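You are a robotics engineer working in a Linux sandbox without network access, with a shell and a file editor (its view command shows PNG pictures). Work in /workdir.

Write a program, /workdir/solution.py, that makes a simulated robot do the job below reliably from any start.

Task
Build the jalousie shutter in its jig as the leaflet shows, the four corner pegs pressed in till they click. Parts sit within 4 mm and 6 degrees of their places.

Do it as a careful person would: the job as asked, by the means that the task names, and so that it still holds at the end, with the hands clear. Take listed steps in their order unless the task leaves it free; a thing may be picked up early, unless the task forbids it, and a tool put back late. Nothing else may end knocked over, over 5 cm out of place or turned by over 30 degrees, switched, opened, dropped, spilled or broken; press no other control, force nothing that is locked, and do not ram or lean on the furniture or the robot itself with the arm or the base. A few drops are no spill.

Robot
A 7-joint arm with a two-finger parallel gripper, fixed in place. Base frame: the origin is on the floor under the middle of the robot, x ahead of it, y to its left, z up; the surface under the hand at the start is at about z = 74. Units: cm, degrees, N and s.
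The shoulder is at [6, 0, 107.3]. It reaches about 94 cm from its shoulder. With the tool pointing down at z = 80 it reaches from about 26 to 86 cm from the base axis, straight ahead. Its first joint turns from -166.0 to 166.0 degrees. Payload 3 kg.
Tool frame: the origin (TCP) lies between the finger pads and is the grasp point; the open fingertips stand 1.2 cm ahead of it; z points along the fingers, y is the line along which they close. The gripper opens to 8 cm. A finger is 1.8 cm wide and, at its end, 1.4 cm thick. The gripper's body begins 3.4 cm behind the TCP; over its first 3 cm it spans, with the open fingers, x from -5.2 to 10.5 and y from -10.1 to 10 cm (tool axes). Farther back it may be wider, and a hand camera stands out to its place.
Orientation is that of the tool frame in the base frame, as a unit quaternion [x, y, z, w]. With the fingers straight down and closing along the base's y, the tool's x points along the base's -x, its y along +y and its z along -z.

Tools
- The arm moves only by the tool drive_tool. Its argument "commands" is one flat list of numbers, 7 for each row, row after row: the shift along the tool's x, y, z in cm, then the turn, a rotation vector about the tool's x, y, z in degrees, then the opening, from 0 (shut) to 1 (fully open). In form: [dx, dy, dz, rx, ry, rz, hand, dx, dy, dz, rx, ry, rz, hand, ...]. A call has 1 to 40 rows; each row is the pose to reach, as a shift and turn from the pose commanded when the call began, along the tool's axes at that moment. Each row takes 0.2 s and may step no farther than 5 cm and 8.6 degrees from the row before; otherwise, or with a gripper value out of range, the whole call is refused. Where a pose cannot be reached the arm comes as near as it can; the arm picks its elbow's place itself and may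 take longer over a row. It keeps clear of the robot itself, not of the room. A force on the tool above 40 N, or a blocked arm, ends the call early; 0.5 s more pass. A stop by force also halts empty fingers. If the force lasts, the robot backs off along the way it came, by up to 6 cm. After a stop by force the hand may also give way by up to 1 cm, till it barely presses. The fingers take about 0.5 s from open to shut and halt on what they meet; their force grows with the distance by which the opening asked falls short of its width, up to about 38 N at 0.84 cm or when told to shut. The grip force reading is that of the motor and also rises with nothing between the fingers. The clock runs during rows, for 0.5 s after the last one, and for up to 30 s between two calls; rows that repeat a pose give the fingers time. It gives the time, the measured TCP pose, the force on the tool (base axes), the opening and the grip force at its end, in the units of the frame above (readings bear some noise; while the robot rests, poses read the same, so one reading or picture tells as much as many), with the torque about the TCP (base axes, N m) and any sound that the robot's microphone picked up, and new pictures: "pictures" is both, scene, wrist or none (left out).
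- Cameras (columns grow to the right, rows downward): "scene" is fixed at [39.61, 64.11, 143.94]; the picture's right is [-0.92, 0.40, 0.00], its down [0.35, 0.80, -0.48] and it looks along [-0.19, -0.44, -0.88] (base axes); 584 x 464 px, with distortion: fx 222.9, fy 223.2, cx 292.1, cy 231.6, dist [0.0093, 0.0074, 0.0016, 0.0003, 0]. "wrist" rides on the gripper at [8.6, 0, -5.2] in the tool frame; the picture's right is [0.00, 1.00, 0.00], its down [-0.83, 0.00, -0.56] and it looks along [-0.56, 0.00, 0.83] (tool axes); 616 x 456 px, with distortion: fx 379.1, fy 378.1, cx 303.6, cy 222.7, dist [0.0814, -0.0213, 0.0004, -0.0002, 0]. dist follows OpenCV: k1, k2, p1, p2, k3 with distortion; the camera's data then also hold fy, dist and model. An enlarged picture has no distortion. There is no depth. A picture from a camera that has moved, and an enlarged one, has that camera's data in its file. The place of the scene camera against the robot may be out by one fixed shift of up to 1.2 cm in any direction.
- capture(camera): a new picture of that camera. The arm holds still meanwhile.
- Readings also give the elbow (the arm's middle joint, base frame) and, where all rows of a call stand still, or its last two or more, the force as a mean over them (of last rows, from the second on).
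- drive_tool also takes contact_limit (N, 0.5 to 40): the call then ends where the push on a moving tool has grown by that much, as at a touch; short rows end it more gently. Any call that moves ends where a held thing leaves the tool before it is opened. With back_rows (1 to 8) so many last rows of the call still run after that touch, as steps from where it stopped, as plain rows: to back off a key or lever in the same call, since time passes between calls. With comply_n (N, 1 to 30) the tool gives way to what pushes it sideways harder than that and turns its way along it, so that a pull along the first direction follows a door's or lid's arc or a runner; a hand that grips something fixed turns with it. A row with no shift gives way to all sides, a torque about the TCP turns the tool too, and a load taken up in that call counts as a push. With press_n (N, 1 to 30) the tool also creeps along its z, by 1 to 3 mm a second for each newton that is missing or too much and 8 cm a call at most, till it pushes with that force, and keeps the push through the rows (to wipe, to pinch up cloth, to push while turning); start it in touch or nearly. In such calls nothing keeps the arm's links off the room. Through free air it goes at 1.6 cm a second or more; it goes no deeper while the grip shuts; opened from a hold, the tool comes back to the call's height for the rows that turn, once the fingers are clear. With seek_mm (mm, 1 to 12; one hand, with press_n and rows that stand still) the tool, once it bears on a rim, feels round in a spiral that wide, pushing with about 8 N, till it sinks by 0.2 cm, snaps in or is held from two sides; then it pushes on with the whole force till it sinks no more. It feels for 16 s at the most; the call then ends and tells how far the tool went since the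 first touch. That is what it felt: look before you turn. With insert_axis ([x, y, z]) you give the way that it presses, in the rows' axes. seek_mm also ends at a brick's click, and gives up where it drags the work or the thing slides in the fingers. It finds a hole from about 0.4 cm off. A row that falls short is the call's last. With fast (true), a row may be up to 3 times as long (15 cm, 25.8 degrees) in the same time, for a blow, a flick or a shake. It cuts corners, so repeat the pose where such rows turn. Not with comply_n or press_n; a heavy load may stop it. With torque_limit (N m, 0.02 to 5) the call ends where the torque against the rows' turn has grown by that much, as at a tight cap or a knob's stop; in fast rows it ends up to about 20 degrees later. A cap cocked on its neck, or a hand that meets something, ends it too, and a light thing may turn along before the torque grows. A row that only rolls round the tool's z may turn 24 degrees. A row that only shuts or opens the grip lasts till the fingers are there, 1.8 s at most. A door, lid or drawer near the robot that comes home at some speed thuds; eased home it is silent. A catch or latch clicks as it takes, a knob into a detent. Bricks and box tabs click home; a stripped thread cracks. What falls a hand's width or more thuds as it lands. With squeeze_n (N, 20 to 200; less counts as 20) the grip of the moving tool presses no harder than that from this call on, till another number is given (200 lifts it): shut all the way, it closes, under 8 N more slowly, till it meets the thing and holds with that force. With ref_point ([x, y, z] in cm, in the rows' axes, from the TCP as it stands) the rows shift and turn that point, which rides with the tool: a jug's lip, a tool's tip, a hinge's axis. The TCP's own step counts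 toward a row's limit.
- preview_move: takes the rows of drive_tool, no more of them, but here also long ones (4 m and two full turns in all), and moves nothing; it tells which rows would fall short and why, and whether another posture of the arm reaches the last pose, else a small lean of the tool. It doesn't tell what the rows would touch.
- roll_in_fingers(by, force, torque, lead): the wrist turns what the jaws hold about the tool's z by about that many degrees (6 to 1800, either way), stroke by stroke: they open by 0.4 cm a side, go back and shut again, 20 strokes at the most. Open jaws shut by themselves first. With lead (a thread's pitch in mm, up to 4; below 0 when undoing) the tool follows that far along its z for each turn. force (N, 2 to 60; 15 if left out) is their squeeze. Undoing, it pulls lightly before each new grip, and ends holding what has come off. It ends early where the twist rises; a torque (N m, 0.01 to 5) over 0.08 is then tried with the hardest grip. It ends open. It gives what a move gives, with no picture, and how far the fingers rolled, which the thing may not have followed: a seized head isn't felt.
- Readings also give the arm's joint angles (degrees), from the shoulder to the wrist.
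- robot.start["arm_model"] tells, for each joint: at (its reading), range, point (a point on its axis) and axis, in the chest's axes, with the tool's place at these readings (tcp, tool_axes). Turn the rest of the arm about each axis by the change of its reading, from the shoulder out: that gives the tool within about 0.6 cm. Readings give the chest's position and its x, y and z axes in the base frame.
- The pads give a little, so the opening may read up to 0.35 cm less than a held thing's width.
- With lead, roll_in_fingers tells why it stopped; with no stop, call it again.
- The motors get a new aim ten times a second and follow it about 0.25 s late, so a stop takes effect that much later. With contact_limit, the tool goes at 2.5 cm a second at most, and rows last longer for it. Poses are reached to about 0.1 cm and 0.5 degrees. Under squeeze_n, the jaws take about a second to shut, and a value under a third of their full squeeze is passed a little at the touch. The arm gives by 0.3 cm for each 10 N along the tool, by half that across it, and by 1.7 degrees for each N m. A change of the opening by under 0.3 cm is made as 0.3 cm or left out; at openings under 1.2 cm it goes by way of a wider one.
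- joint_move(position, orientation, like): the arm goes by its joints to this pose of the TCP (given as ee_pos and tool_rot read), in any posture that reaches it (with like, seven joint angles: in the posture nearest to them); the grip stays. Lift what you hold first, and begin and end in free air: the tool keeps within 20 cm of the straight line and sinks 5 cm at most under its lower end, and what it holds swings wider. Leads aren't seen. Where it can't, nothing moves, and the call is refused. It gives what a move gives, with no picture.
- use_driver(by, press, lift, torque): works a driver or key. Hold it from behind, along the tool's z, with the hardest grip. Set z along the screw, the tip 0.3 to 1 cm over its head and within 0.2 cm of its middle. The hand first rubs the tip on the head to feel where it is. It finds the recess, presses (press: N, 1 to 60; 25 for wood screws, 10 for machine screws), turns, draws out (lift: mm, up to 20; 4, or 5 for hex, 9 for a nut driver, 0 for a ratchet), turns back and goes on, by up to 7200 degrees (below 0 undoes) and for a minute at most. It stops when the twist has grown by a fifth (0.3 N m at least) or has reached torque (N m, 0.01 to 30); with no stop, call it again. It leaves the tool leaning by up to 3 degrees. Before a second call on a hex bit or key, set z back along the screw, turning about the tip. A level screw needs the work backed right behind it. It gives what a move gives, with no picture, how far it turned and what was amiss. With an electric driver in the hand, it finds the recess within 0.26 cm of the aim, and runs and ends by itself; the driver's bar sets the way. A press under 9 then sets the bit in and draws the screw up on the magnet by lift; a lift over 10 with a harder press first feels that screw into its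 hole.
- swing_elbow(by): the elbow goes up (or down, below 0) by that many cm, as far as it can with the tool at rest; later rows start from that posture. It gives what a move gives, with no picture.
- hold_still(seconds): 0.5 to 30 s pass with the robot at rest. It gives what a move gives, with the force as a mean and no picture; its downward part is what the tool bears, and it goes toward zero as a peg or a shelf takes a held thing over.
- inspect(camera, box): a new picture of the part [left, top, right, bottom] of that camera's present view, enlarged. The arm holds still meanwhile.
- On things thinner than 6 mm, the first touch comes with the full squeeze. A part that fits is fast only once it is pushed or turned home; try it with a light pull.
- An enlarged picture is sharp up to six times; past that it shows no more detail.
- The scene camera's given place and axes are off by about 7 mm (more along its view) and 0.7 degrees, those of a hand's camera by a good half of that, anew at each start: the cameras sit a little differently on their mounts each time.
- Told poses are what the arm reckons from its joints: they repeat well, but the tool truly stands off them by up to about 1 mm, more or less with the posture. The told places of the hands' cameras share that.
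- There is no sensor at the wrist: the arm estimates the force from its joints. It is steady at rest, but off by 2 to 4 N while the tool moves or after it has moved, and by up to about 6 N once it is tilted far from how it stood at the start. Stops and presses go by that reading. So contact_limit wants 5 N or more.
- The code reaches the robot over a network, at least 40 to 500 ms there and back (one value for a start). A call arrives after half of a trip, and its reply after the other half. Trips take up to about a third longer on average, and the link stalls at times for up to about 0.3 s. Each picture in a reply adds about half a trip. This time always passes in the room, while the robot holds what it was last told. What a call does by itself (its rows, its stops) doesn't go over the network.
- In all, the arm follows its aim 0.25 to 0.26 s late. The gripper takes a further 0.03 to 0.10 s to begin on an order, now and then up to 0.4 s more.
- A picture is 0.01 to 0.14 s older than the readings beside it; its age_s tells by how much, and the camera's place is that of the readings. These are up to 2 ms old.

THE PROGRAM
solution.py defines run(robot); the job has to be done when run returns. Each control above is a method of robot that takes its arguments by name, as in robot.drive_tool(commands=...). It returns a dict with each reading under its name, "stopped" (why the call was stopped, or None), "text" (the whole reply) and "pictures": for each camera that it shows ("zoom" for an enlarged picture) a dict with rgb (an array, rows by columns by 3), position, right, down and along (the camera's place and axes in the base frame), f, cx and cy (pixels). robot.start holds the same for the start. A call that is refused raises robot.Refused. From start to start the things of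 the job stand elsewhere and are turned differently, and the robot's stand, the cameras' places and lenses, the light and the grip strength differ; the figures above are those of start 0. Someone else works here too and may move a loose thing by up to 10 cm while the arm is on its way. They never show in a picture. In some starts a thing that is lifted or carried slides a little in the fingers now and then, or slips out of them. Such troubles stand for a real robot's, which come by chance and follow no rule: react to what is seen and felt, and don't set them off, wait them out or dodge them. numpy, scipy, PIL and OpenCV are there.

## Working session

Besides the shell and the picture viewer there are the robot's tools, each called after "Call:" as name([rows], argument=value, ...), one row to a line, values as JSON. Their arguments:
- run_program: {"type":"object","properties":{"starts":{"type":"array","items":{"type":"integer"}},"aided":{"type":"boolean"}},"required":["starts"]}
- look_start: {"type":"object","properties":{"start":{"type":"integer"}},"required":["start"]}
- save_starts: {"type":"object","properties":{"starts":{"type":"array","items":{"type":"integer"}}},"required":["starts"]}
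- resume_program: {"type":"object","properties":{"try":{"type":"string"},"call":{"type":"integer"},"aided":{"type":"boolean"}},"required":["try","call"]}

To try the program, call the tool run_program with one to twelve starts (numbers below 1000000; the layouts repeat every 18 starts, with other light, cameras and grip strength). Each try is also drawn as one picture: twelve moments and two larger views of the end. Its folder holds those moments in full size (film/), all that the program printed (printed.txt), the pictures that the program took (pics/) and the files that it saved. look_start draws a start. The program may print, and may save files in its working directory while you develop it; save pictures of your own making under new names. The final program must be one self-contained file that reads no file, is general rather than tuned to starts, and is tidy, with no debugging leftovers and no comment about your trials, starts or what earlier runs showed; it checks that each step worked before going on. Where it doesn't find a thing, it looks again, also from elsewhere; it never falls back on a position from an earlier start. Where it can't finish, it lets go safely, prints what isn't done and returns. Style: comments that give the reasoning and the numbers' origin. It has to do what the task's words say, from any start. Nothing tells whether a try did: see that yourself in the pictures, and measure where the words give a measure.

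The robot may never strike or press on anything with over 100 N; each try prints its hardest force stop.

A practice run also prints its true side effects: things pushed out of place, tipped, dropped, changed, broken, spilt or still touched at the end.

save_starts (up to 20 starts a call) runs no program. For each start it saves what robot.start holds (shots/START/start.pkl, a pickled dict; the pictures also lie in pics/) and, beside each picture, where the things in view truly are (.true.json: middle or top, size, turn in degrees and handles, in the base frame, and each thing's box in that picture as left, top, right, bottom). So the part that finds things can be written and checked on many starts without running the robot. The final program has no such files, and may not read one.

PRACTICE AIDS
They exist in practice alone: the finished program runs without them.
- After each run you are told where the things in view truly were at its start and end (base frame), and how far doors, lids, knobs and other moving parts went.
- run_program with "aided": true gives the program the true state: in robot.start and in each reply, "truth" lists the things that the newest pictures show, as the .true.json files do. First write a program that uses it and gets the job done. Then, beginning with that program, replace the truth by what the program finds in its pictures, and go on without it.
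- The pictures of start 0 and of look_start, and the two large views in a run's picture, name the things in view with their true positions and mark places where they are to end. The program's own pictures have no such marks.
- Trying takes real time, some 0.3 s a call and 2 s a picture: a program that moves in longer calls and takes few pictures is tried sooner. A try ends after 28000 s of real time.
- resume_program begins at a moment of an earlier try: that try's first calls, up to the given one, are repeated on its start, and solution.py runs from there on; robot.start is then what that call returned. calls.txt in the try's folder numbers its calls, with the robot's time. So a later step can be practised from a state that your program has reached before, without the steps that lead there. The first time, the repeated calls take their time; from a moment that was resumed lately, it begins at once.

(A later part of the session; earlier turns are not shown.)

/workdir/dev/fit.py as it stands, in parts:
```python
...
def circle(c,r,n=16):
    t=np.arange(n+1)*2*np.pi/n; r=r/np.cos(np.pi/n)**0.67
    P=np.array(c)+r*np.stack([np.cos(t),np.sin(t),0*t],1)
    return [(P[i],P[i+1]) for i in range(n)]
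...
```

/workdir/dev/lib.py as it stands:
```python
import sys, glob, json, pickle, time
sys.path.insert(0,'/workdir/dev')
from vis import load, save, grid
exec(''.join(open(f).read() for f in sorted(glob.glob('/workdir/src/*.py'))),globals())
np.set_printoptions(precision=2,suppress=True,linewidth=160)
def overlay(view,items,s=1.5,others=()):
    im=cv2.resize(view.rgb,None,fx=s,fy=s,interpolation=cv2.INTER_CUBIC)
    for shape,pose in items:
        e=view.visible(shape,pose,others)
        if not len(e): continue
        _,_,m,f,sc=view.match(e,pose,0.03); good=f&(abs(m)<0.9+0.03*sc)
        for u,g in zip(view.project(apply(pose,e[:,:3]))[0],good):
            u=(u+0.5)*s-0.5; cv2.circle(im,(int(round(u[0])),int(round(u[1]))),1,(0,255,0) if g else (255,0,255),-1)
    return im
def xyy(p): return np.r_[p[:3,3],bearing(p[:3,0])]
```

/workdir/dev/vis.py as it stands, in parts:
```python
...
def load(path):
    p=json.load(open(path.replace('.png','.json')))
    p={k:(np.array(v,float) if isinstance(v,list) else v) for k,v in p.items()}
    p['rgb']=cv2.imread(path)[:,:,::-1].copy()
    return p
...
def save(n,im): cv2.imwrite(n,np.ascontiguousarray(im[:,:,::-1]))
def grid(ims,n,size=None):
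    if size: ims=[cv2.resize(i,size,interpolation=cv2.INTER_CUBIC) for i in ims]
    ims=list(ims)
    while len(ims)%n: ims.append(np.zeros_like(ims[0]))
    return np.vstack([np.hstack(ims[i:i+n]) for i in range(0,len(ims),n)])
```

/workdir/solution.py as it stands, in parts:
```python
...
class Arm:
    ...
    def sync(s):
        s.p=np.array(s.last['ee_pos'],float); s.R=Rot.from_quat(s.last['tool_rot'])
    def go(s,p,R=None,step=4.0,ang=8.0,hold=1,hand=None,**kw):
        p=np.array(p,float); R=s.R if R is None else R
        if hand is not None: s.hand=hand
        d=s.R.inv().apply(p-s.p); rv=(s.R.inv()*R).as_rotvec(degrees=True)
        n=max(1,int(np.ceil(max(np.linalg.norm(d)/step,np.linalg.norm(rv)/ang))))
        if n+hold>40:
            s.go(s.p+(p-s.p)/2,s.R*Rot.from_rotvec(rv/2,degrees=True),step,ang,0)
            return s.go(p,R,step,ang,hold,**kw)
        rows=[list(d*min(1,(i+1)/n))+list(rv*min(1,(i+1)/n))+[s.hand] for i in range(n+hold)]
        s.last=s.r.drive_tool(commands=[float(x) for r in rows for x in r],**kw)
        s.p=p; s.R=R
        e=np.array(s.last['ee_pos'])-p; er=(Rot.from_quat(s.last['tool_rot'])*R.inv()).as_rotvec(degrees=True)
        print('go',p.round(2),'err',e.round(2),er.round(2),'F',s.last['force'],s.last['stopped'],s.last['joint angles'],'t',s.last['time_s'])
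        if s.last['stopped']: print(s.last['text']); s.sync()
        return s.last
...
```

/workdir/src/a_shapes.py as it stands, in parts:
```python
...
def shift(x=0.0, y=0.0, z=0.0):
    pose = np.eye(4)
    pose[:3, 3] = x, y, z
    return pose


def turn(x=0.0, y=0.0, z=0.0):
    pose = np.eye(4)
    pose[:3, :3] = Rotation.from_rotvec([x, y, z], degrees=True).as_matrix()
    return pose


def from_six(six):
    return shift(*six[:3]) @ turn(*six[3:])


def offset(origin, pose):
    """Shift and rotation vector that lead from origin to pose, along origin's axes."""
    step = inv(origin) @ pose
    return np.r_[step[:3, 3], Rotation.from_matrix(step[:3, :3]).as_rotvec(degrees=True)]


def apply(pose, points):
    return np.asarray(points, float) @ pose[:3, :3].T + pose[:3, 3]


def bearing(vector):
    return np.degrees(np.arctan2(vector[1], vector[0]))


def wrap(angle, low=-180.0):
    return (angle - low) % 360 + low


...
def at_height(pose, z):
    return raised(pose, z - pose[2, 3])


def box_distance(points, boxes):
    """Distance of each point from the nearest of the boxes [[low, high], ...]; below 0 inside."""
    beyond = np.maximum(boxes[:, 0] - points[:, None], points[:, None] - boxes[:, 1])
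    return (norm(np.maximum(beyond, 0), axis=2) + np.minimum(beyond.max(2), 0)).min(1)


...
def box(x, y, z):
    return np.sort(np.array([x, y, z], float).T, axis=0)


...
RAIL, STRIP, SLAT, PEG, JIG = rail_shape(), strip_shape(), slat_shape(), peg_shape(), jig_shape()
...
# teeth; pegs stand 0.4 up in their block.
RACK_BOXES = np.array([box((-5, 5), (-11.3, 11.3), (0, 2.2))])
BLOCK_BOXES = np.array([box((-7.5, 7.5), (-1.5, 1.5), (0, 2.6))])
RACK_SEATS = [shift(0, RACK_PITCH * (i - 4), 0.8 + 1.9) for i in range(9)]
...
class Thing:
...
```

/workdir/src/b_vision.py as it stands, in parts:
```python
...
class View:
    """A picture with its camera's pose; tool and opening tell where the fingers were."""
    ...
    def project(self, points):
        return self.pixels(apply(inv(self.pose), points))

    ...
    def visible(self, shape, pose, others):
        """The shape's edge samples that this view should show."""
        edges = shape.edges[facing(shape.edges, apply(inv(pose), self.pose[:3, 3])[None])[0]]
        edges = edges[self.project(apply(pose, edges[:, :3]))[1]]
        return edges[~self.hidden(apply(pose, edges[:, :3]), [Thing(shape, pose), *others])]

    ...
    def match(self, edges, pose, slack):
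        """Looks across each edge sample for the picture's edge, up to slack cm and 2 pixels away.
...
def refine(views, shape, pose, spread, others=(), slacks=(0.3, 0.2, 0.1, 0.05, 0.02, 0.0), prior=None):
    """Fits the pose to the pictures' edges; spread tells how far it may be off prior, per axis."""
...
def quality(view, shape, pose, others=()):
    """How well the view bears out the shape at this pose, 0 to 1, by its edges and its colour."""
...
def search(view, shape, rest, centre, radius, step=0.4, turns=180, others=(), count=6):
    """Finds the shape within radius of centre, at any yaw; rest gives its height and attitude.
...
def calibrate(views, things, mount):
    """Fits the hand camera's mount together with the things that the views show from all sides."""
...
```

```bash
cd /workdir
python3 - <<'E'
import re
p='/workdir/src/a_shapes.py'; s=open(p).read()
s=s.replace("RACK_BOXES = np.array([box((-5, 5), (-11.3, 11.3), (0, 2.2))])","RACK_BOXES = np.array([box((-5.0, 5.0), (-11.1, 11.1), (0, 1.85))])")
s=s.replace("BLOCK_BOXES = np.array([box((-7.5, 7.5), (-1.5, 1.5), (0, 2.6))])","BLOCK_BOXES = np.array([box((-7.7, 7.7), (-1.7, 1.7), (0, 2.6))])")
open(p,'w').write(s)
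E
cat > src/c_arm.py <<'E'
# ---------------------------------------------------------------------------------------------
# The arm
# ---------------------------------------------------------------------------------------------

FULL_OPENING = 8.0
FINGERTIP = 1.2                          # ahead of the TCP
EYE = np.array([8.6, 0.0, -5.2])         # the hand camera's place and its line of sight, tool frame
SIGHT = np.array([-0.56, 0.0, 0.83])


def facing_down(heading=0.0, lean=0.0):
    """The tool's attitude with the camera looking toward heading and the fingers leaning that way."""
    return turn(z=heading) @ turn(y=180 - lean)


def hand_points(opening):
    """Points on the fingers and on the underside of the hand, in the tool's frame."""
    fingers = [(x, side * (opening / 2 + y), z) for x in (-0.9, 0, 0.9) for side in (-1, 1)
               for y, z in ((0, 1.2), (0.7, 1.2), (1.4, 1.2), (1.4, 0.2), (1.4, -0.8), (2.0, -1.6), (2.6, -2.4))]
    body = [(x, y, -3.45) for x in (-2, 0, 2) for y in np.linspace(-9.4, 9.4, 39)]
    corners = [(x, y, -4.3) for x in (-2, 0, 2) for y in (-10.1, 10.1)]
    brackets = [(x, y, z) for x, z in ((-5.2, -4.4), (9.9, -4.9)) for y in np.linspace(-3, 3, 7)]
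    return np.array(fingers + body + corners + brackets)


def clearance(tool, opening, things):
    """How near the hand comes to any of the things."""
    points = apply(tool, hand_points(opening))
    return min((box_distance(apply(inv(thing.pose), points), thing.shape.boxes).min() for thing in things),
               default=np.inf)


class Arm:
    def __init__(self, robot):
        self.robot, self.reply = robot, robot.start
        self.shoulder = np.add(robot.start['chest position'], robot.start['arm_model']['point'][0])
        self.mount = np.eye(4)           # the hand camera's true pose against its told one
        self.asked = FULL_OPENING

    @property
    def pose(self):
        pose = shift(*self.reply['ee_pos'])
        pose[:3, :3] = Rotation.from_quat(self.reply['tool_rot']).as_matrix()
        return pose

    def twist(self, pose):
        """About what the last joint reads at this pose; its range is -209 to 119."""
        heading = bearing(pose[:3, 1]) - 90
        return wrap(bearing(pose[:3, 3] - self.shoulder) - heading, -225)

    def reaches(self, pose):
        # The last joint lies 20.7 behind the TCP and 8.8 beside the wrist's centre, which the arm
        # holds easily from 28 to 69.5 from the shoulder.
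        flange = pose[:3, 3] - 20.7 * pose[:3, 2] - self.shoulder
        stretch = np.hypot(norm(flange[:2]) - 8.8, flange[2])
        return 28 < stretch < 69.5 and -190 < self.twist(pose) < 106

    def drive(self, poses, **options):
        """Runs through the poses, one a row. Tells whether it got to the end without a stop."""
        back = self.pose
        rows = [np.r_[offset(back, pose), self.asked / FULL_OPENING] for pose in poses]
        self.reply = self.robot.drive_tool(commands=np.ravel(rows).tolist(), **options)
        log_call(self, poses[-1], options)  #DBG
        return not self.reply['stopped']

    def path(self, start, end, step):
        """Rows from start to end that ease in and out and turn the way the last joint allows."""
        headings = [bearing(pose[:3, 3] - self.shoulder) - self.twist(pose) for pose in (start, end)]
        tilts = [turn(z=-heading) @ pose for heading, pose in zip(headings, (start, end))]
        tilt, swing = offset(*tilts)[3:], headings[1] - headings[0]
        count = int(1.3 * max(norm(end[:3, 3] - start[:3, 3]) / step, (abs(swing) + norm(tilt)) / 8.0)) + 1
        poses = []
        for k in range(1, count + 1):
            share = k / count - 0.3 * np.sin(2 * np.pi * k / count) / (2 * np.pi)
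            pose = turn(z=headings[0] + share * swing) @ tilts[0] @ turn(*(share * tilt))
            pose[:3, 3] = start[:3, 3] + share * (end[:3, 3] - start[:3, 3])
            poses.append(pose)
        return poses

    def move(self, *stations, step=4.0, picture=False, **options):
        """Goes straight from station to station, with a row's rest at each as the arm lags."""
        poses = []
        for start, end in zip((self.pose, *stations), stations):
            poses += self.path(start, end, step) + [end]
        while poses:
            # A call holds 40 rows, and its turns are only unambiguous up to half a turn.
            count = next((k for k, pose in enumerate(poses[:40]) if norm(offset(self.pose, pose)[3:]) > 160), 40)
            rows, poses = poses[:count], poses[count:]
            if not self.drive(rows, **options, **({'pictures': 'wrist'} if picture and not poses else {})):
                return False
        return True

    def travel(self, goal, height, picture=False):
        """Up to height, across and down to the goal."""
        here = self.pose
        stations = [at_height(pose, height) for pose in (here, goal) if pose[2, 3] < height - 0.1]
        return self.move(*stations, goal, picture=picture)

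    def settle(self, goal):
        """Takes out the half millimetre and quarter degree by which a longer move misses."""
        self.move(goal, step=1.5)
        for _ in range(2):
            miss = offset(self.pose, goal)
            if norm(miss[:3]) > 0.025 or norm(miss[3:]) > 0.1:
                self.drive([goal, goal])

    def set_opening(self, opening, **options):
        self.asked = opening
        self.drive([self.pose] * 2, **options)
        return self.reply['opening']

    def view(self):
        """The hand camera's picture of this moment."""
        pictures = self.reply.get('pictures') or {}
        if 'wrist' not in pictures:
            pictures = self.robot.capture(camera='wrist')['pictures']
        return View(pictures['wrist'], self.mount, self.pose, self.reply['opening'])

    def viewpoint(self, point, heading, distance, leans):
        """A pose that has the point in mid picture: the first lean that can be reached."""
        for lean in leans:
            pose = facing_down(heading, lean)
            pose[:3, 3] = point - apply(pose, EYE + distance * SIGHT)
            if self.reaches(pose):
                return pose
        return None


E
cat > dev/hooks.py <<'E'

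# ---- dev hooks ----
import pickle, time, base64
np.set_printoptions(precision=2, suppress=True, linewidth=200)
_LOG = open('log.txt', 'w')
_N = [0, 0]
def dbg(*a, loud=False):
    print(*a, file=_LOG, flush=True)
    if loud: print(*a)
def log_call(arm, goal, options):
    r = arm.reply; _N[0] += 1
    snd = [l for l in r['text'].split('\n') if not l.startswith(('time_s','ee_pos','tool_rot','force','torque','opening','grip_force','joint','elbow','chest','picture'))]
    dbg(f"  t={r['time_s']:.1f}", np.array(r['ee_pos']), 'miss', offset(arm.pose, goal), 'F', r['force'], 'op', r['opening'], r['grip_force'],
        'j', np.round(r['joint angles']).astype(int), {k: v for k, v in options.items()}, r['stopped'] or '', snd or '')
def overlay(view, items, s=1.5, others=()):
    im = cv2.resize(view.rgb, None, fx=s, fy=s, interpolation=cv2.INTER_CUBIC)
    for k, (shape, pose) in enumerate(items):
        e = view.visible(shape, pose, list(others) + [Thing(*it) for j, it in enumerate(items) if j != k])
        if not len(e): continue
        _, _, m, f, sc = view.match(e, pose, 0.03); good = f & (abs(m) < 0.9 + 0.03 * sc)
        for u, g in zip(view.project(apply(pose, e[:, :3]))[0], good):
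            u = (u + 0.5) * s - 0.5; cv2.circle(im, (int(round(u[0])), int(round(u[1]))), 1, (0, 255, 0) if g else (255, 0, 255), -1)
    return im
def show(tag, view, things):
    _N[1] += 1; name = f'o{_N[1]:03d}_{tag}'.replace(' ', '_')
    cv2.imwrite(name + '.jpg', overlay(view, [(t.shape, t.pose) for t in things])[:, :, ::-1], [cv2.IMWRITE_JPEG_QUALITY, 85])
    pickle.dump(dict(rgb=cv2.imencode('.png', view.rgb)[1], told=view.told, pose=view.pose, focal=view.focal, centre=view.centre, dist=view.dist, tool=view.tool, opening=view.opening,
                     things=[(t.shape.name, t.pose) for t in things]), open(name + '.pkl', 'wb'))
    dbg('  [', name, ']')
def xyy(p): return np.r_[p[:3, 3], bearing(p[:3, 0])]
E
cat > dev/build.py <<'E'
import sys, glob, re
final='final' in sys.argv
s=''.join(open(f).read() for f in sorted(glob.glob('/workdir/src/*.py')))
if final:
    s=''.join(l for l in s.splitlines(True) if not l.rstrip().endswith('#DBG'))
else:
    s+=open('/workdir/dev/hooks.py').read()
    for a in sys.argv[1:]:
        s+='\n'+(open(a).read() if a.endswith('.py') else a)+'\n'
open('/workdir/solution.py','w').write(s.rstrip()+'\n')
compile(s,'solution.py','exec'); print(len(s.splitlines()),'lines')
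E
cat > /tmp/exp1.py <<'E'
def run(robot):
    arm=Arm(robot)
    scene=View(robot.start['pictures']['scene'])
    q,pose=search(scene,JIG,shift(z=75),(40,20),80,step=1.5,count=3)[0]
    if pose[:2,1]@(pose[:2,3]-arm.shoulder[:2])<0: pose=pose@turn(z=180)
    jig=Thing(JIG,at_height(pose,75)); yaw=bearing(pose[:3,0])
    dbg('scene',q,xyy(pose),loud=True)
    views=[]
    for h,d,l in ((90,36,-10),(90,32,20),(180,38,-25),(260,36,-25)):
        arm.travel(arm.viewpoint(jig.pose[:3,3],yaw+h,d,[l]),95,picture=True)
        views.append(arm.view())
        if len(views)==1:
            q,p=search(views[0],JIG,jig.pose@shift(0,0,0) if 0 else shift(z=75),jig.pose[:3,3],4,step=0.7,count=2)[0]
            if p[:3,0]@jig.pose[:3,0]<0: p=p@turn(z=180)
            jig.pose=p; dbg('wrist',q,xyy(p),loud=True)
    t=time.time()
    arm.mount=calibrate(views,[jig],arm.mount)
    dbg('mount',offset(np.eye(4),arm.mount),xyy(jig.pose),time.time()-t,loud=True)
    for v in views:
        p=refine([v],JIG,jig.pose,[.3,.3,.3,.5,.5,.5],slacks=(0.1,0.05,0,0))
        dbg(offset(jig.pose,p),quality(v,JIG,jig.pose),loud=True); show('cal',v,[jig])
    for pt,h,d in (((-34,0,0),270,42),((-34,0,0),110,42),((35,0,0),80,42),((0,-16,0),90,30)):
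        arm.travel(arm.viewpoint(apply(jig.pose,pt),yaw+h,d,range(-30,30,5)),95,picture=True)
        show('sv',arm.view(),[jig])
    g=at_height(jig.pose@shift(0,0,0)@facing_down(90),88)
    arm.travel(g,90)
    for six in ([.05,0,0,0,0,0],[0,.05,0,0,0,0],[0,0,.05,0,0,0],[0,0,0,0,0,.2],[0,0,0,.2,0,0],[0,0,0,0,.2,0],[0,0,2,0,0,0],[1,1,0,0,0,5]):
        g=g@from_six(six); dbg(six); arm.settle(g)
    print(arm.reply.keys())
E
python3 dev/build.py /tmp/exp1.py
```

```text
735 lines
```

Call:
run_program(starts=[0])

```text
start 0: the program crashed; ended at 25 s after 7 calls; force stops 0; side effects: none; picture: runs/006_start0/film.png
truly, at the start (base frame, cm): short blue rail middle [48.1, 24.7, 75.9], turned 48.0 degrees; slotted blue stile middle [22.6, 67.0, 75.9], turned 39.0 degrees; dark blue cover strip middle [11.3, 76.0, 74.5], turned 46.0 degrees; short blue rail middle [59.2, 26.0, 75.9], turned 34.0 degrees; slotted blue stile middle [17.3, 73.8, 75.9], turned 44.0 degrees; dark blue cover strip middle [7.2, 83.8, 74.5], turned 47.0 degrees; white slat middle [65.4, 46.8, 76.7], turned -41.0 degrees; white slat middle [67.3, 45.2, 76.7], turned -41.0 degrees; white slat middle [69.1, 43.7, 76.7], turned -41.0 degrees; white slat middle [70.9, 42.1, 76.7], turned -41.0 degrees; white slat middle [72.7, 40.5, 76.7], turned -41.0 degrees; white slat middle [74.5, 39.0, 76.7], turned -41.0 degrees; white slat middle [76.3, 37.4, 76.7], turned -41.0 degrees; white slat middle [78.1, 35.8, 76.7], turned -41.0 degrees; white slat middle [80.0, 34.2, 76.7], turned -41.0 degrees; corner peg middle [17.5, 49.0, 77.3], turned -45.0 degrees
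truly, at the end (base frame, cm): short blue rail middle [48.1, 24.7, 75.9], turned 48.0 degrees; slotted blue stile middle [22.6, 67.0, 75.9], turned 39.0 degrees; dark blue cover strip middle [11.3, 76.0, 74.5], turned 46.0 degrees; short blue rail middle [59.2, 26.0, 75.9], turned 34.0 degrees; slotted blue stile middle [17.3, 73.8, 75.9], turned 44.0 degrees; dark blue cover strip middle [7.2, 83.8, 74.5], turned 47.0 degrees; white slat middle [65.4, 46.8, 76.7], turned -41.0 degrees; white slat middle [67.3, 45.2, 76.7], turned -41.0 degrees; white slat middle [69.1, 43.7, 76.7], turned -41.0 degrees; white slat middle [70.9, 42.1, 76.7], turned -41.0 degrees; white slat middle [72.7, 40.5, 76.7], turned -41.0 degrees; white slat middle [74.5, 39.0, 76.7], turned -41.0 degrees; white slat middle [76.3, 37.4, 76.7], turned -41.0 degrees; white slat middle [78.1, 35.8, 76.7], turned -41.0 degrees; white slat middle [80.0, 34.2, 76.7], turned -41.0 degrees; corner peg middle [17.5, 49.0, 77.3], turned -45.0 degrees
scene 0.8584826088660787 [ 41.24  55.21  75.32 -45.59]
wrist 0.9191580611882021 [ 41.01  55.49  74.96 -44.8 ]
mount [-0.31  0.05 -0.25  0.25  0.29 -0.25] [ 40.92  55.3   75.1  -44.55] 0.24805974960327148
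[ 0.02  0.    0.04  0.12 -0.03  0.04] 0.9258614803511981
[-0.07 -0.01  0.    0.03 -0.16 -0.04] 0.7444943135530777
[ 0.01 -0.01 -0.01  0.08  0.01 -0.02] 0.9523458419160429
[-0.03 -0.   -0.01  0.13 -0.15 -0.08] 0.9519300144047348
Traceback (most recent call last):
  File "solution.py", line 728, in run
    arm.travel(arm.viewpoint(apply(jig.pose,pt),yaw+h,d,range(-30,30,5)),95,picture=True)
    ~~~~~~~~~~^^^^^^^^^^^^^^^^^^^^^^^^^^^^^^^^^^^^^^^^^^^^^^^^^^^^^^^^^^^^^^^^^^^^^^^^^^^
  File "solution.py", line 643, in travel
    return self.move(*stations, goal, picture=picture)
           ~~~~~~~~~^^^^^^^^^^^^^^^^^^^^^^^^^^^^^^^^^^
  File "solution.py", line 635, in move
    if not self.drive(rows, **options, **({'pictures': 'wrist'} if picture and not poses else {})):
           ~~~~~~~~~~^^^^^^^^^^^^^^^^^^^^^^^^^^^^^^^^^^^^^^^^^^^^^^^^^^^^^^^^^^^^^^^^^^^^^^^^^^^^^
  File "solution.py", line 608, in drive
    self.reply = self.robot.drive_tool(commands=np.ravel(rows).tolist(), **options)
                 ~~~~~~~~~~~~~~~~~~~~~^^^^^^^^^^^^^^^^^^^^^^^^^^^^^^^^^^^^^^^^^^^^^
Refused: row 1 steps farther than a row can; nothing moved
```

```bash
cd /workdir; python3 - <<'E'
p='/workdir/src/c_arm.py'; s=open(p).read()
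s=s.replace('''def hand_points(opening):''','''def tilt_and_heading(pose):
    """Splits the tool's attitude into a turn about the vertical and then a tilt about a level axis."""
    axis = np.cross(-Z, pose[:3, 2])
    tilt = axis / (norm(axis) + 1e-12) * np.degrees(np.arctan2(norm(axis), -pose[2, 2]))
    return tilt, bearing(-(turn(*-tilt) @ pose)[:3, 0])


def hand_points(opening):''')
s=s.replace('''        heading = bearing(pose[:3, 1]) - 90
        return wrap(bearing(pose[:3, 3] - self.shoulder) - heading, -225)
''','''        return wrap(bearing(pose[:3, 3] - self.shoulder) - tilt_and_heading(pose)[1], -225)
''')
a=s.index("        headings = [bearing"); b=s.index("            pose[:3, 3] = start")
s=s[:a]+'''        first, last = (np.r_[tilt_and_heading(pose)[0], bearing(pose[:3, 3] - self.shoulder) - self.twist(pose)]
                       for pose in (start, end))
        count = int(1.3 * max(norm(end[:3, 3] - start[:3, 3]) / step, norm(last - first) / 7.5)) + 1
        poses = []
        for k in range(1, count + 1):
            share = k / count - 0.3 * np.sin(2 * np.pi * k / count) / (2 * np.pi)
            attitude = first + share * (last - first)
            pose = turn(*attitude[:3]) @ facing_down(attitude[3])
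'''+s[b:]
s=s.replace("        return not self.reply['stopped']\n","        return not self.reply['stopped'] and norm(offset(self.pose, poses[-1]) / [1, 1, 1, 2, 2, 2]) < 1.0\n")
s=s.replace("without a stop.","without a stop or falling short.")
open(p,'w').write(s)
E
python3 dev/build.py /tmp/exp1.py
```

```text
741 lines
```

Call:
run_program(starts=[0])

```text
start 0: the program ran to its end; ended at 69 s after 34 calls; force stops 0; side effects: none; picture: runs/007_start0/film.png
truly, at the start (base frame, cm): short blue rail middle [48.1, 24.7, 75.9], turned 48.0 degrees; slotted blue stile middle [22.6, 67.0, 75.9], turned 39.0 degrees; dark blue cover strip middle [11.3, 76.0, 74.5], turned 46.0 degrees; short blue rail middle [59.2, 26.0, 75.9], turned 34.0 degrees; slotted blue stile middle [17.3, 73.8, 75.9], turned 44.0 degrees; dark blue cover strip middle [7.2, 83.8, 74.5], turned 47.0 degrees; white slat middle [65.4, 46.8, 76.7], turned -41.0 degrees; white slat middle [67.3, 45.2, 76.7], turned -41.0 degrees; white slat middle [69.1, 43.7, 76.7], turned -41.0 degrees; white slat middle [70.9, 42.1, 76.7], turned -41.0 degrees; white slat middle [72.7, 40.5, 76.7], turned -41.0 degrees; white slat middle [74.5, 39.0, 76.7], turned -41.0 degrees; white slat middle [76.3, 37.4, 76.7], turned -41.0 degrees; white slat middle [78.1, 35.8, 76.7], turned -41.0 degrees; white slat middle [80.0, 34.2, 76.7], turned -41.0 degrees; corner peg middle [17.5, 49.0, 77.3], turned -45.0 degrees
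truly, at the end (base frame, cm): short blue rail middle [48.1, 24.7, 75.9], turned 48.0 degrees; slotted blue stile middle [22.6, 67.0, 75.9], turned 39.0 degrees; dark blue cover strip middle [11.3, 76.0, 74.5], turned 46.0 degrees; short blue rail middle [59.2, 26.0, 75.9], turned 34.0 degrees; slotted blue stile middle [17.3, 73.8, 75.9], turned 44.0 degrees; dark blue cover strip middle [7.2, 83.8, 74.5], turned 47.0 degrees; white slat middle [65.4, 46.8, 76.7], turned -41.0 degrees; white slat middle [67.3, 45.2, 76.7], turned -41.0 degrees; white slat middle [69.1, 43.7, 76.7], turned -41.0 degrees; white slat middle [70.9, 42.1, 76.7], turned -41.0 degrees; white slat middle [72.7, 40.5, 76.7], turned -41.0 degrees; white slat middle [74.5, 39.0, 76.7], turned -41.0 degrees; white slat middle [76.3, 37.4, 76.7], turned -41.0 degrees; white slat middle [78.1, 35.8, 76.7], turned -41.0 degrees; white slat middle [80.0, 34.2, 76.7], turned -41.0 degrees; leaflet middle [66.3, 76.7, 87.3], turned -44.0 degrees
scene 0.8584826088660787 [ 41.24  55.21  75.32 -45.59]
wrist 0.9217946240375772 [ 41.03  55.44  74.92 -44.91]
mount [-0.31  0.09 -0.3   0.29  0.36 -0.36] [ 40.9   55.27  75.14 -44.47] 0.240250825881958
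[ 0.01  0.    0.01  0.12 -0.06 -0.04] 0.9364175431373658
[-0.08 -0.02  0.01 -0.01 -0.17 -0.01] 0.6996195728953086
[-0.   -0.01 -0.01  0.06 -0.01  0.01] 0.9352119768002201
[-0.03  0.   -0.    0.17 -0.22 -0.01] 0.9333814178570683
dict_keys(['stopped', 'text', 'time_s', 'ee_pos', 'tool_rot', 'force', 'torque', 'opening', 'grip_force', 'joint angles', 'elbow', "joints allow a turn about the tool's z of", 'chest position', 'chest axes', 'pictures'])
```

```bash
cd /workdir/runs/007_start0; tail -n +14 log.txt | cut -c1-170; cd /workdir; python3 -c "
import sys; sys.path.insert(0,'dev')
from vis import *
save('v/a.png',grid([cv2.imread(f)[:,:,::-1] for f in sorted(glob.glob('runs/007_start0/o*.jpg'))[1:]][:1]+[cv2.imread(f)[:,:,::-1] for f in sorted(glob.glob('runs/007_start0/o*.jpg'))[3:]],3,(616,456)))
"
```

```text
[-0.03  0.   -0.    0.17 -0.22 -0.01] 0.9333814178570683
  [ o004_cal ]
  t=19.9 [ 15.31  77.71 108.29] miss [ 0.   -0.06  0.01 -0.18  0.14 -0.08] F [0.2, 1.0, 0.3] op 8.01 0.0 j [  77   32   13   79  -35   51 -120] {'pictures': 'wrist'}  
  [ o005_sv ]
  t=26.5 [ 12.57  70.75 106.98] miss [ 0.07 -0.05  0.02 -0.32  0.23 -0.13] F [0.6, 1.5, 0.4] op 8.01 0.2 j [84 39  0 61  2 89 16] {}  
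  t=27.8 [ 12.49  70.42 106.96] miss [-0.07  0.    0.01 -0.09 -0.22  0.16] F [0.6, 1.3, 0.1] op 8.01 0.0 j [84 39  0 60  4 91 19] {'pictures': 'wrist'}  
  [ o006_sv ]
  t=33.4 [ 65.11  30.1  108.09] miss [ 0.08  0.11 -0.22  0.28 -0.06 -0.04] F [0.5, 0.1, 0.1] op 8.01 0.0 j [ 37  47 -20  46  10 114 -12] {'pictures': 'wrist'}  
  [ o007_sv ]
  t=37.1 [31.58 45.71 96.28] miss [-0.08 -0.   -0.06 -0.11 -0.1  -0.02] F [-0.7, 0.9, -1.5] op 8.01 0.0 j [ 69  21 -12 105  10  84   8] {'pictures': 'wrist'}  
  [ o008_sv ]
  t=40.0 [40.88 55.29 87.99] miss [-0.   -0.03 -0.01 -0.04  0.09  0.11] F [1.6, 0.3, 0.1] op 8.01 0.2 j [ 68  32 -11 103   8  45   7] {}  
[0.05, 0, 0, 0, 0, 0]
  t=41.1 [40.88 55.29 88.01] miss [ 0.05 -0.03  0.01 -0.04  0.09  0.11] F [1.6, 0.3, 0.2] op 8.01 0.0 j [ 68  32 -11 103   8  45   7] {}  
  t=42.4 [40.83 55.22 88.02] miss [-0.04 -0.01  0.02 -0.04  0.09  0.11] F [0.3, 0.1, 0.7] op 8.01 0.1 j [ 68  32 -11 104   8  45   7] {}  
  t=43.6 [40.94 55.21 88.01] miss [ 0.03  0.07  0.01  0.24 -0.29 -0.25] F [-0.8, 0.9, 1.2] op 8.01 0.1 j [ 68  32 -11 103   9  46   7] {}  
[0, 0.05, 0, 0, 0, 0]
  t=44.8 [40.8  55.25 88.04] miss [-0.04 -0.01  0.04 -0.31 -0.15 -0.35] F [0.4, 0.0, -0.1] op 8.01 0.0 j [ 68  32 -12 103   8  46   8] {}  
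  t=46.0 [40.86 55.32 87.9 ] miss [ 0.05 -0.01 -0.1   0.47  0.06  0.26] F [0.1, 0.2, 0.8] op 8.01 0.0 j [ 68  32 -11 103   9  45   6] {}  
  t=47.2 [40.88 55.24 88.03] miss [ 0.01  0.06  0.03 -0.13  0.3   0.26] F [1.2, -0.1, 0.2] op 8.01 0.0 j [ 68  32 -11 104   8  45   7] {}  
[0, 0, 0.05, 0, 0, 0]
  t=48.4 [40.79 55.29 87.92] miss [-0.02 -0.04 -0.03 -0.27 -0.25 -0.25] F [-0.3, 0.1, -0.5] op 8.01 0.1 j [ 68  32 -11 103   8  46   8] {}  
  t=49.6 [40.79 55.29 88.01] miss [-0.02 -0.04  0.06  0.11  0.03 -0.14] F [-0.7, 1.6, 1.6] op 8.01 0.0 j [ 68  32 -11 104   8  45   7] {}  
  t=50.9 [40.89 55.25 87.9 ] miss [ 0.02  0.06 -0.05  0.11  0.03 -0.14] F [-0.8, 1.0, -0.9] op 8.01 0.0 j [ 68  32 -11 103   8  45   7] {}  
[0, 0, 0, 0, 0, 0.2]
  t=52.1 [40.78 55.29 87.92] miss [-0.02 -0.05 -0.03  0.11  0.03  0.06] F [1.2, 0.5, -0.2] op 8.01 0.1 j [ 68  32 -11 104   8  45   7] {}  
  t=53.3 [40.88 55.27 88.03] miss [0.03 0.04 0.08 0.11 0.03 0.06] F [0.6, 0.3, -0.6] op 8.01 0.1 j [ 68  32 -11 103   8  45   7] {}  
  t=54.5 [40.83 55.27 87.89] miss [-0.    0.   -0.06 -0.34  0.22  0.06] F [1.0, 0.4, 0.3] op 8.01 0.1 j [ 68  32 -11 104   8  45   8] {}  
[0, 0, 0, 0.2, 0, 0]
  t=55.7 [40.8  55.29 87.96] miss [-0.01 -0.03  0.01  0.04 -0.21  0.06] F [0.1, -0.7, 0.3] op 8.01 0.0 j [ 68  32 -11 103   8  46   7] {}  
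  t=56.8 [40.79 55.29 87.97] miss [-0.02 -0.04  0.02  0.04 -0.21  0.06] F [0.0, -0.7, 0.3] op 8.01 0.1 j [ 68  32 -11 103   8  46   7] {}  
  t=58.1 [40.9  55.23 87.97] miss [0.02 0.08 0.02 0.26 0.14 0.06] F [-0.2, 1.0, 1.3] op 8.01 0.2 j [ 68  32 -11 104   8  45   7] {}  
[0, 0, 0, 0, 0.2, 0]
  t=59.3 [40.8  55.31 87.98] miss [ 0.   -0.05  0.03 -0.37  0.07  0.1 ] F [0.2, 0.7, 0.5] op 8.01 0.2 j [ 68  32 -12 103   8  46   8] {}  
  t=60.5 [40.8  55.28 87.87] miss [-0.02 -0.03 -0.08  0.14  0.04  0.06] F [-0.1, 1.1, -1.3] op 8.01 0.1 j [ 68  32 -11 103   8  46   7] {}  
  t=61.7 [40.9  55.24 87.99] miss [0.02 0.07 0.04 0.14 0.04 0.06] F [-1.0, 1.5, 0.2] op 8.01 0.0 j [ 68  32 -11 103   8  46   7] {}  
[0, 0, 2, 0, 0, 0]
  t=63.1 [40.85 55.26 85.91] miss [ 0.01  0.01 -0.04  0.08 -0.11 -0.41] F [-0.8, 1.0, 0.2] op 8.01 0.0 j [ 68  34 -11 103   9  44   8] {}  
  t=64.3 [40.83 55.26 85.93] miss [-0.    0.   -0.02 -0.42  0.18  0.1 ] F [0.6, -0.1, 1.3] op 8.01 0.0 j [ 69  34 -12 103   9  44   7] {}  
  t=65.5 [40.83 55.28 86.03] miss [ 0.01 -0.01  0.08  0.14  0.04  0.06] F [-0.1, 0.5, -0.8] op 8.01 0.0 j [ 69  34 -12 103  10  44   6] {}  
[1, 1, 0, 0, 0, 5]
  t=66.9 [39.35 55.22 85.9 ] miss [-0.08 -0.02 -0.05  0.04 -0.02 -0.09] F [1.3, 0.8, 0.6] op 8.01 0.2 j [ 71  33 -13 105  10  43  12] {}  
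  t=68.1 [39.5  55.28 86.  ] miss [ 0.08  0.03  0.05  0.08 -0.13 -0.09] F [0.9, -0.2, 1.1] op 8.01 0.0 j [ 71  33 -13 105  10  43  12] {}  
  t=69.3 [39.36 55.21 85.9 ] miss [-0.07 -0.   -0.05  0.04 -0.02 -0.09] F [-1.2, 0.5, -0.1] op 8.01 0.1 j [ 71  33 -13 105  10  43  12] {}  
```

View /workdir/v/a.png

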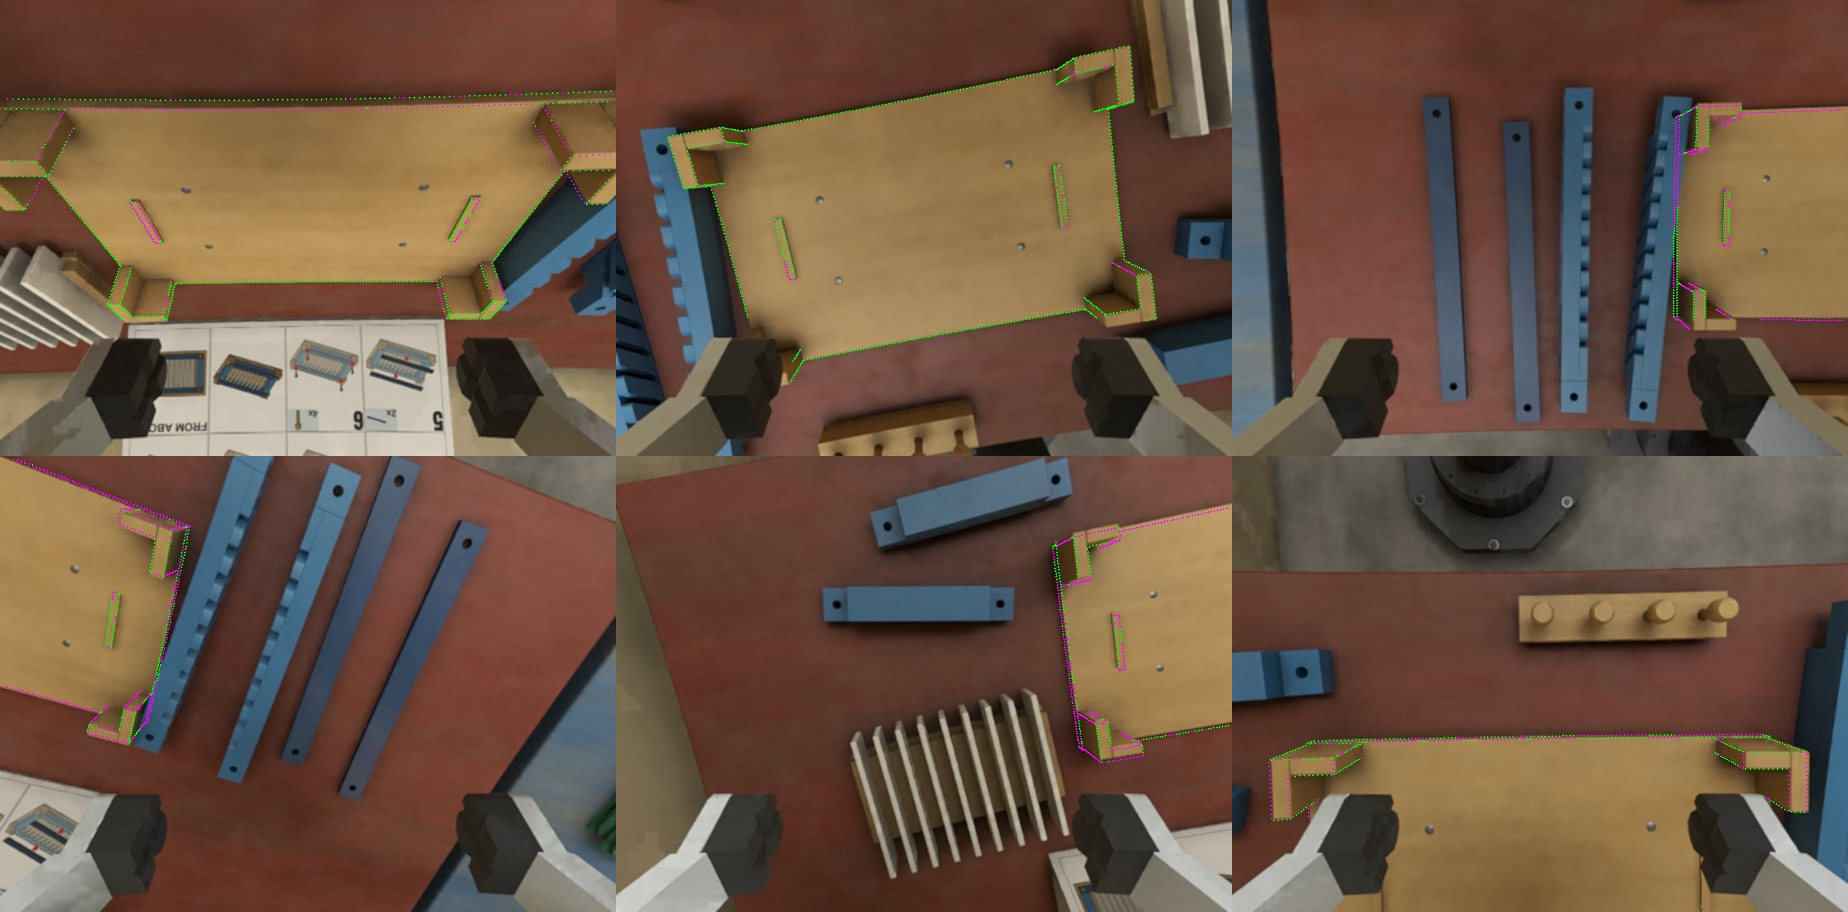

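```bash
cd /workdir; cat >> dev/lib.py <<'E'
def loadv(f):
    d=pickle.load(open(f,'rb')); t=d['told']
    pic=dict(rgb=cv2.imdecode(d['rgb'],1),position=t[:3,3],right=t[:3,0],down=t[:3,1],along=t[:3,2],f=d['focal'][0],fy=d['focal'][1],cx=d['centre'][0],cy=d['centre'][1],dist=d['dist'])
    v=View(pic,inv(t)@d['pose'],d['tool'],d['opening']); v.things=d['things']; v.name=f
    return v
E
cat > dev/t2.py <<'E'
from lib import *
vs=[loadv(f) for f in sorted(glob.glob('runs/007_start0/o*.pkl'))]
for use in ([0,1,2,3],[0,1,2,3,4,5,6,7]):
    jig=Thing(JIG,vs[0].things[0][1]); mount=inv(vs[0].told)@vs[0].pose
    for it in range(2):
        mount=calibrate([vs[i] for i in use],[jig],mount); print(offset(np.eye(4),mount),xyy(jig.pose))
    for v in vs:
        v.pose=v.told@mount
        p=refine([v],JIG,jig.pose,[.5,.5,.5,.5,.5,.5],slacks=(.5,.3,.2,0.1,0.05,0,0))
        print(offset(jig.pose,p),round(quality(v,JIG,jig.pose),2), offset(v.tool@shift(*EYE),v.told), offset(v.pose,jig.pose@inv(p)@v.pose))
E
python3 dev/t2.py; cat runs/007_start0/pics/00{1,5}_wrist.json; cat start0/pics/000_wrist.json
```

```text
[-0.31  0.09 -0.3   0.29  0.36 -0.36] [ 40.9   55.27  75.14 -44.47]
[-0.31  0.09 -0.3   0.29  0.36 -0.36] [ 40.9   55.27  75.14 -44.47]
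[ 0.01  0.    0.01  0.12 -0.07 -0.05] 0.94 [  0.17   0.04  -0.15 -26.77 -26.89  87.04] [-0.04  0.07  0.01  0.12  0.08 -0.02]
[-0.1  -0.03  0.01  0.   -0.23 -0.05] 0.7 [  0.09   0.02  -0.15 -26.73 -26.78  87.1 ] [-0.2   0.01  0.03  0.01  0.17  0.15]
[ 0.   -0.01 -0.01  0.06 -0.01  0.01] 0.94 [  0.06   0.12  -0.16 -26.82 -26.87  87.19] [-0.04 -0.   -0.01 -0.01  0.06  0.02]
[-0.03  0.   -0.    0.18 -0.22 -0.01] 0.93 [ -0.01  -0.03  -0.15 -26.89 -26.8   87.13] [ 0.14 -0.14 -0.   -0.21 -0.18 -0.04]
[-0.01  0.29  0.12  0.22 -0.06  0.04] 0.12 [  0.04  -0.05  -0.18 -26.9  -26.69  87.18] [ 0.05  0.1   0.1  -0.22 -0.05  0.03]
[-0.1   0.16 -0.01  0.09  0.1  -0.16] 0.17 [  0.12   0.09  -0.12 -26.72 -26.8   87.1 ] [-0.02 -0.18 -0.06  0.12  0.01 -0.17]
[ 0.08 -0.34 -0.1   0.02 -0.25 -0.03] 0.33 [  0.21   0.05  -0.07 -26.84 -26.89  87.1 ] [-0.04  0.37  0.11  0.06  0.25  0.01]
[-0.11 -0.04 -0.    0.06  0.11 -0.06] 0.58 [  0.22   0.06  -0.07 -26.82 -26.8   87.17] [-0.07  0.08 -0.02  0.06 -0.11 -0.07]
[-0.14  0.11 -0.35  0.28  0.11  0.08] [ 40.88  55.28  75.18 -44.95]
[-0.13  0.11 -0.35  0.28  0.11  0.08] [ 40.88  55.28  75.18 -44.95]
[ 0.01  0.02  0.03  0.13 -0.12 -0.07] 0.93 [  0.17   0.04  -0.15 -26.77 -26.89  87.04] [-0.08  0.05  0.02  0.13  0.14 -0.01]
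[-0.12 -0.04  0.02  0.01 -0.04 -0.04] 0.59 [  0.09   0.02  -0.15 -26.73 -26.78  87.1 ] [-0.15  0.01  0.05  0.01  0.05  0.01]
[-0.01 -0.    0.01  0.22 -0.01  0.02] 0.93 [  0.06   0.12  -0.16 -26.82 -26.87  87.19] [-0.15 -0.01  0.01 -0.01  0.22  0.06]
[-0.01 -0.01  0.01  0.2  -0.06 -0.  ] 0.93 [ -0.01  -0.03  -0.15 -26.89 -26.8   87.13] [ 0.02 -0.14  0.01 -0.21 -0.02 -0.01]
[0.   0.01 0.03 0.24 0.07 0.06] 0.79 [  0.04  -0.05  -0.18 -26.9  -26.69  87.18] [-0.05 -0.2   0.07 -0.24  0.07  0.06]
[-0.07 -0.09  0.01  0.18  0.09 -0.16] 0.74 [  0.12   0.09  -0.12 -26.72 -26.8   87.1 ] [-0.09  0.1   0.04  0.2   0.04 -0.16]
[ 0.1  -0.02 -0.17  0.   -0.35 -0.02] 0.68 [  0.21   0.05  -0.07 -26.84 -26.89  87.1 ] [-0.15  0.06  0.04  0.07  0.35  0.03]
[ 0.01 -0.02 -0.02 -0.11  0.   -0.  ] 0.73 [  0.22   0.06  -0.07 -26.82 -26.8   87.17] [ 0.01 -0.04  0.01 -0.11 -0.   -0.  ]
{"position": [30.67, 44.91, 108.06], "right": [-0.6996, 0.7144, -0.0043], "down": [0.6514, 0.6403, 0.4071], "along": [0.2936, 0.2821, -0.9134], "f": 379.1, "cx": 303.6, "cy": 222.7, "fy": 378.1, "dist": [0.0814, -0.0213, 0.0004, -0.0002, 0], "model": "radial", "age_s": 0.103}{"position": [7.44, 43.07, 111.06], "right": [-0.0014, 1.0, 0.002], "down": [0.8254, 0.0, 0.5646], "along": [0.5647, 0.0025, -0.8253], "f": 379.1, "cx": 303.6, "cy": 222.7, "fy": 378.1, "dist": [0.0814, -0.0213, 0.0004, -0.0002, 0], "model": "radial", "age_s": 0.113}cat: runs/007_start0/pics/005_wrist.json: No such file or directory
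```

```bash
cd /workdir; cat > /tmp/exp2.py <<'E'
def run(robot):
    arm=Arm(robot); arm.mount=from_six([-0.13,0.11,-0.35,0.28,0.11,0.08])
    jig=Thing(JIG,shift(40.88,55.28,75.18)@turn(z=-44.95))
    arm.travel(arm.viewpoint(jig.pose[:3,3],45,30,[-15]),95,picture=True)
    v0=arm.view(); t0=arm.pose; j0=refine([v0],JIG,jig.pose,[1,1,1,2,2,2],slacks=(.3,.2,.1,.05,0,0,0))
    E=inv(t0)@v0.pose; ET=inv(t0)@v0.told
    cmd=np.eye(4)
    seq=[[0]*6]+[[.03,0,0,0,0,0]]*4+[[0,0,0,0,0,.1]]*5+[[0,0,0,.1,0,0]]*4+[[0,0,2,0,0,0],[0,0,-2,0,0,0],[2,0,0,0,0,0],[-2,0,0,0,0,0],[0,0,0,0,0,5],[0,0,0,0,0,-5],[0,2,0,0,0,0],[0,-2,0,0,0,0],[0]*6]
    for six in seq:
        cmd=cmd@from_six(six)
        arm.reply=robot.drive_tool(commands=(list(six)+[1])*2,pictures='wrist'); v=arm.view()
        j=refine([v],JIG,j0,[1,1,1,2,2,2],slacks=(.3,.2,.1,.05,0,0,0))
        seen=j0@inv(j)@v.pose@inv(E)
        dbg(np.array(six,float),'read',offset(t0@cmd,arm.pose),'told',offset(t0@cmd,v.told@inv(ET)),'seen',offset(t0@cmd,seen),arm.reply['joint angles'])
E
python3 dev/build.py /tmp/exp2.py
```

```text
726 lines
```

Call:
run_program(starts=[0])

```text
start 0: the program ran to its end; ended at 36 s after 24 calls; force stops 0; side effects: none; picture: runs/008_start0/film.png
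truly, at the start (base frame, cm): short blue rail middle [48.1, 24.7, 75.9], turned 48.0 degrees; slotted blue stile middle [22.6, 67.0, 75.9], turned 39.0 degrees; dark blue cover strip middle [11.3, 76.0, 74.5], turned 46.0 degrees; short blue rail middle [59.2, 26.0, 75.9], turned 34.0 degrees; slotted blue stile middle [17.3, 73.8, 75.9], turned 44.0 degrees; dark blue cover strip middle [7.2, 83.8, 74.5], turned 47.0 degrees; white slat middle [65.4, 46.8, 76.7], turned -41.0 degrees; white slat middle [67.3, 45.2, 76.7], turned -41.0 degrees; white slat middle [69.1, 43.7, 76.7], turned -41.0 degrees; white slat middle [70.9, 42.1, 76.7], turned -41.0 degrees; white slat middle [72.7, 40.5, 76.7], turned -41.0 degrees; white slat middle [74.5, 39.0, 76.7], turned -41.0 degrees; white slat middle [76.3, 37.4, 76.7], turned -41.0 degrees; white slat middle [78.1, 35.8, 76.7], turned -41.0 degrees; white slat middle [80.0, 34.2, 76.7], turned -41.0 degrees; corner peg middle [17.5, 49.0, 77.3], turned -45.0 degrees
truly, at the end (base frame, cm): short blue rail middle [48.1, 24.7, 75.9], turned 48.0 degrees; slotted blue stile middle [22.6, 67.0, 75.9], turned 39.0 degrees; dark blue cover strip middle [11.3, 76.0, 74.5], turned 46.0 degrees; short blue rail middle [59.2, 26.0, 75.9], turned 34.0 degrees; slotted blue stile middle [17.3, 73.8, 75.9], turned 44.0 degrees; dark blue cover strip middle [7.2, 83.8, 74.5], turned 47.0 degrees; white slat middle [65.4, 46.8, 76.7], turned -41.0 degrees; white slat middle [67.3, 45.2, 76.7], turned -41.0 degrees; white slat middle [69.1, 43.7, 76.7], turned -41.0 degrees; white slat middle [70.9, 42.1, 76.7], turned -41.0 degrees; white slat middle [72.7, 40.5, 76.7], turned -41.0 degrees; white slat middle [74.5, 39.0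, 76.7], turned -41.0 degrees; white slat middle [76.3, 37.4, 76.7], turned -41.0 degrees; white slat middle [78.1, 35.8, 76.7], turned -41.0 degrees; white slat middle [80.0, 34.2, 76.7], turned -41.0 degrees; leaflet middle [66.3, 76.7, 87.3], turned -44.0 degrees
```

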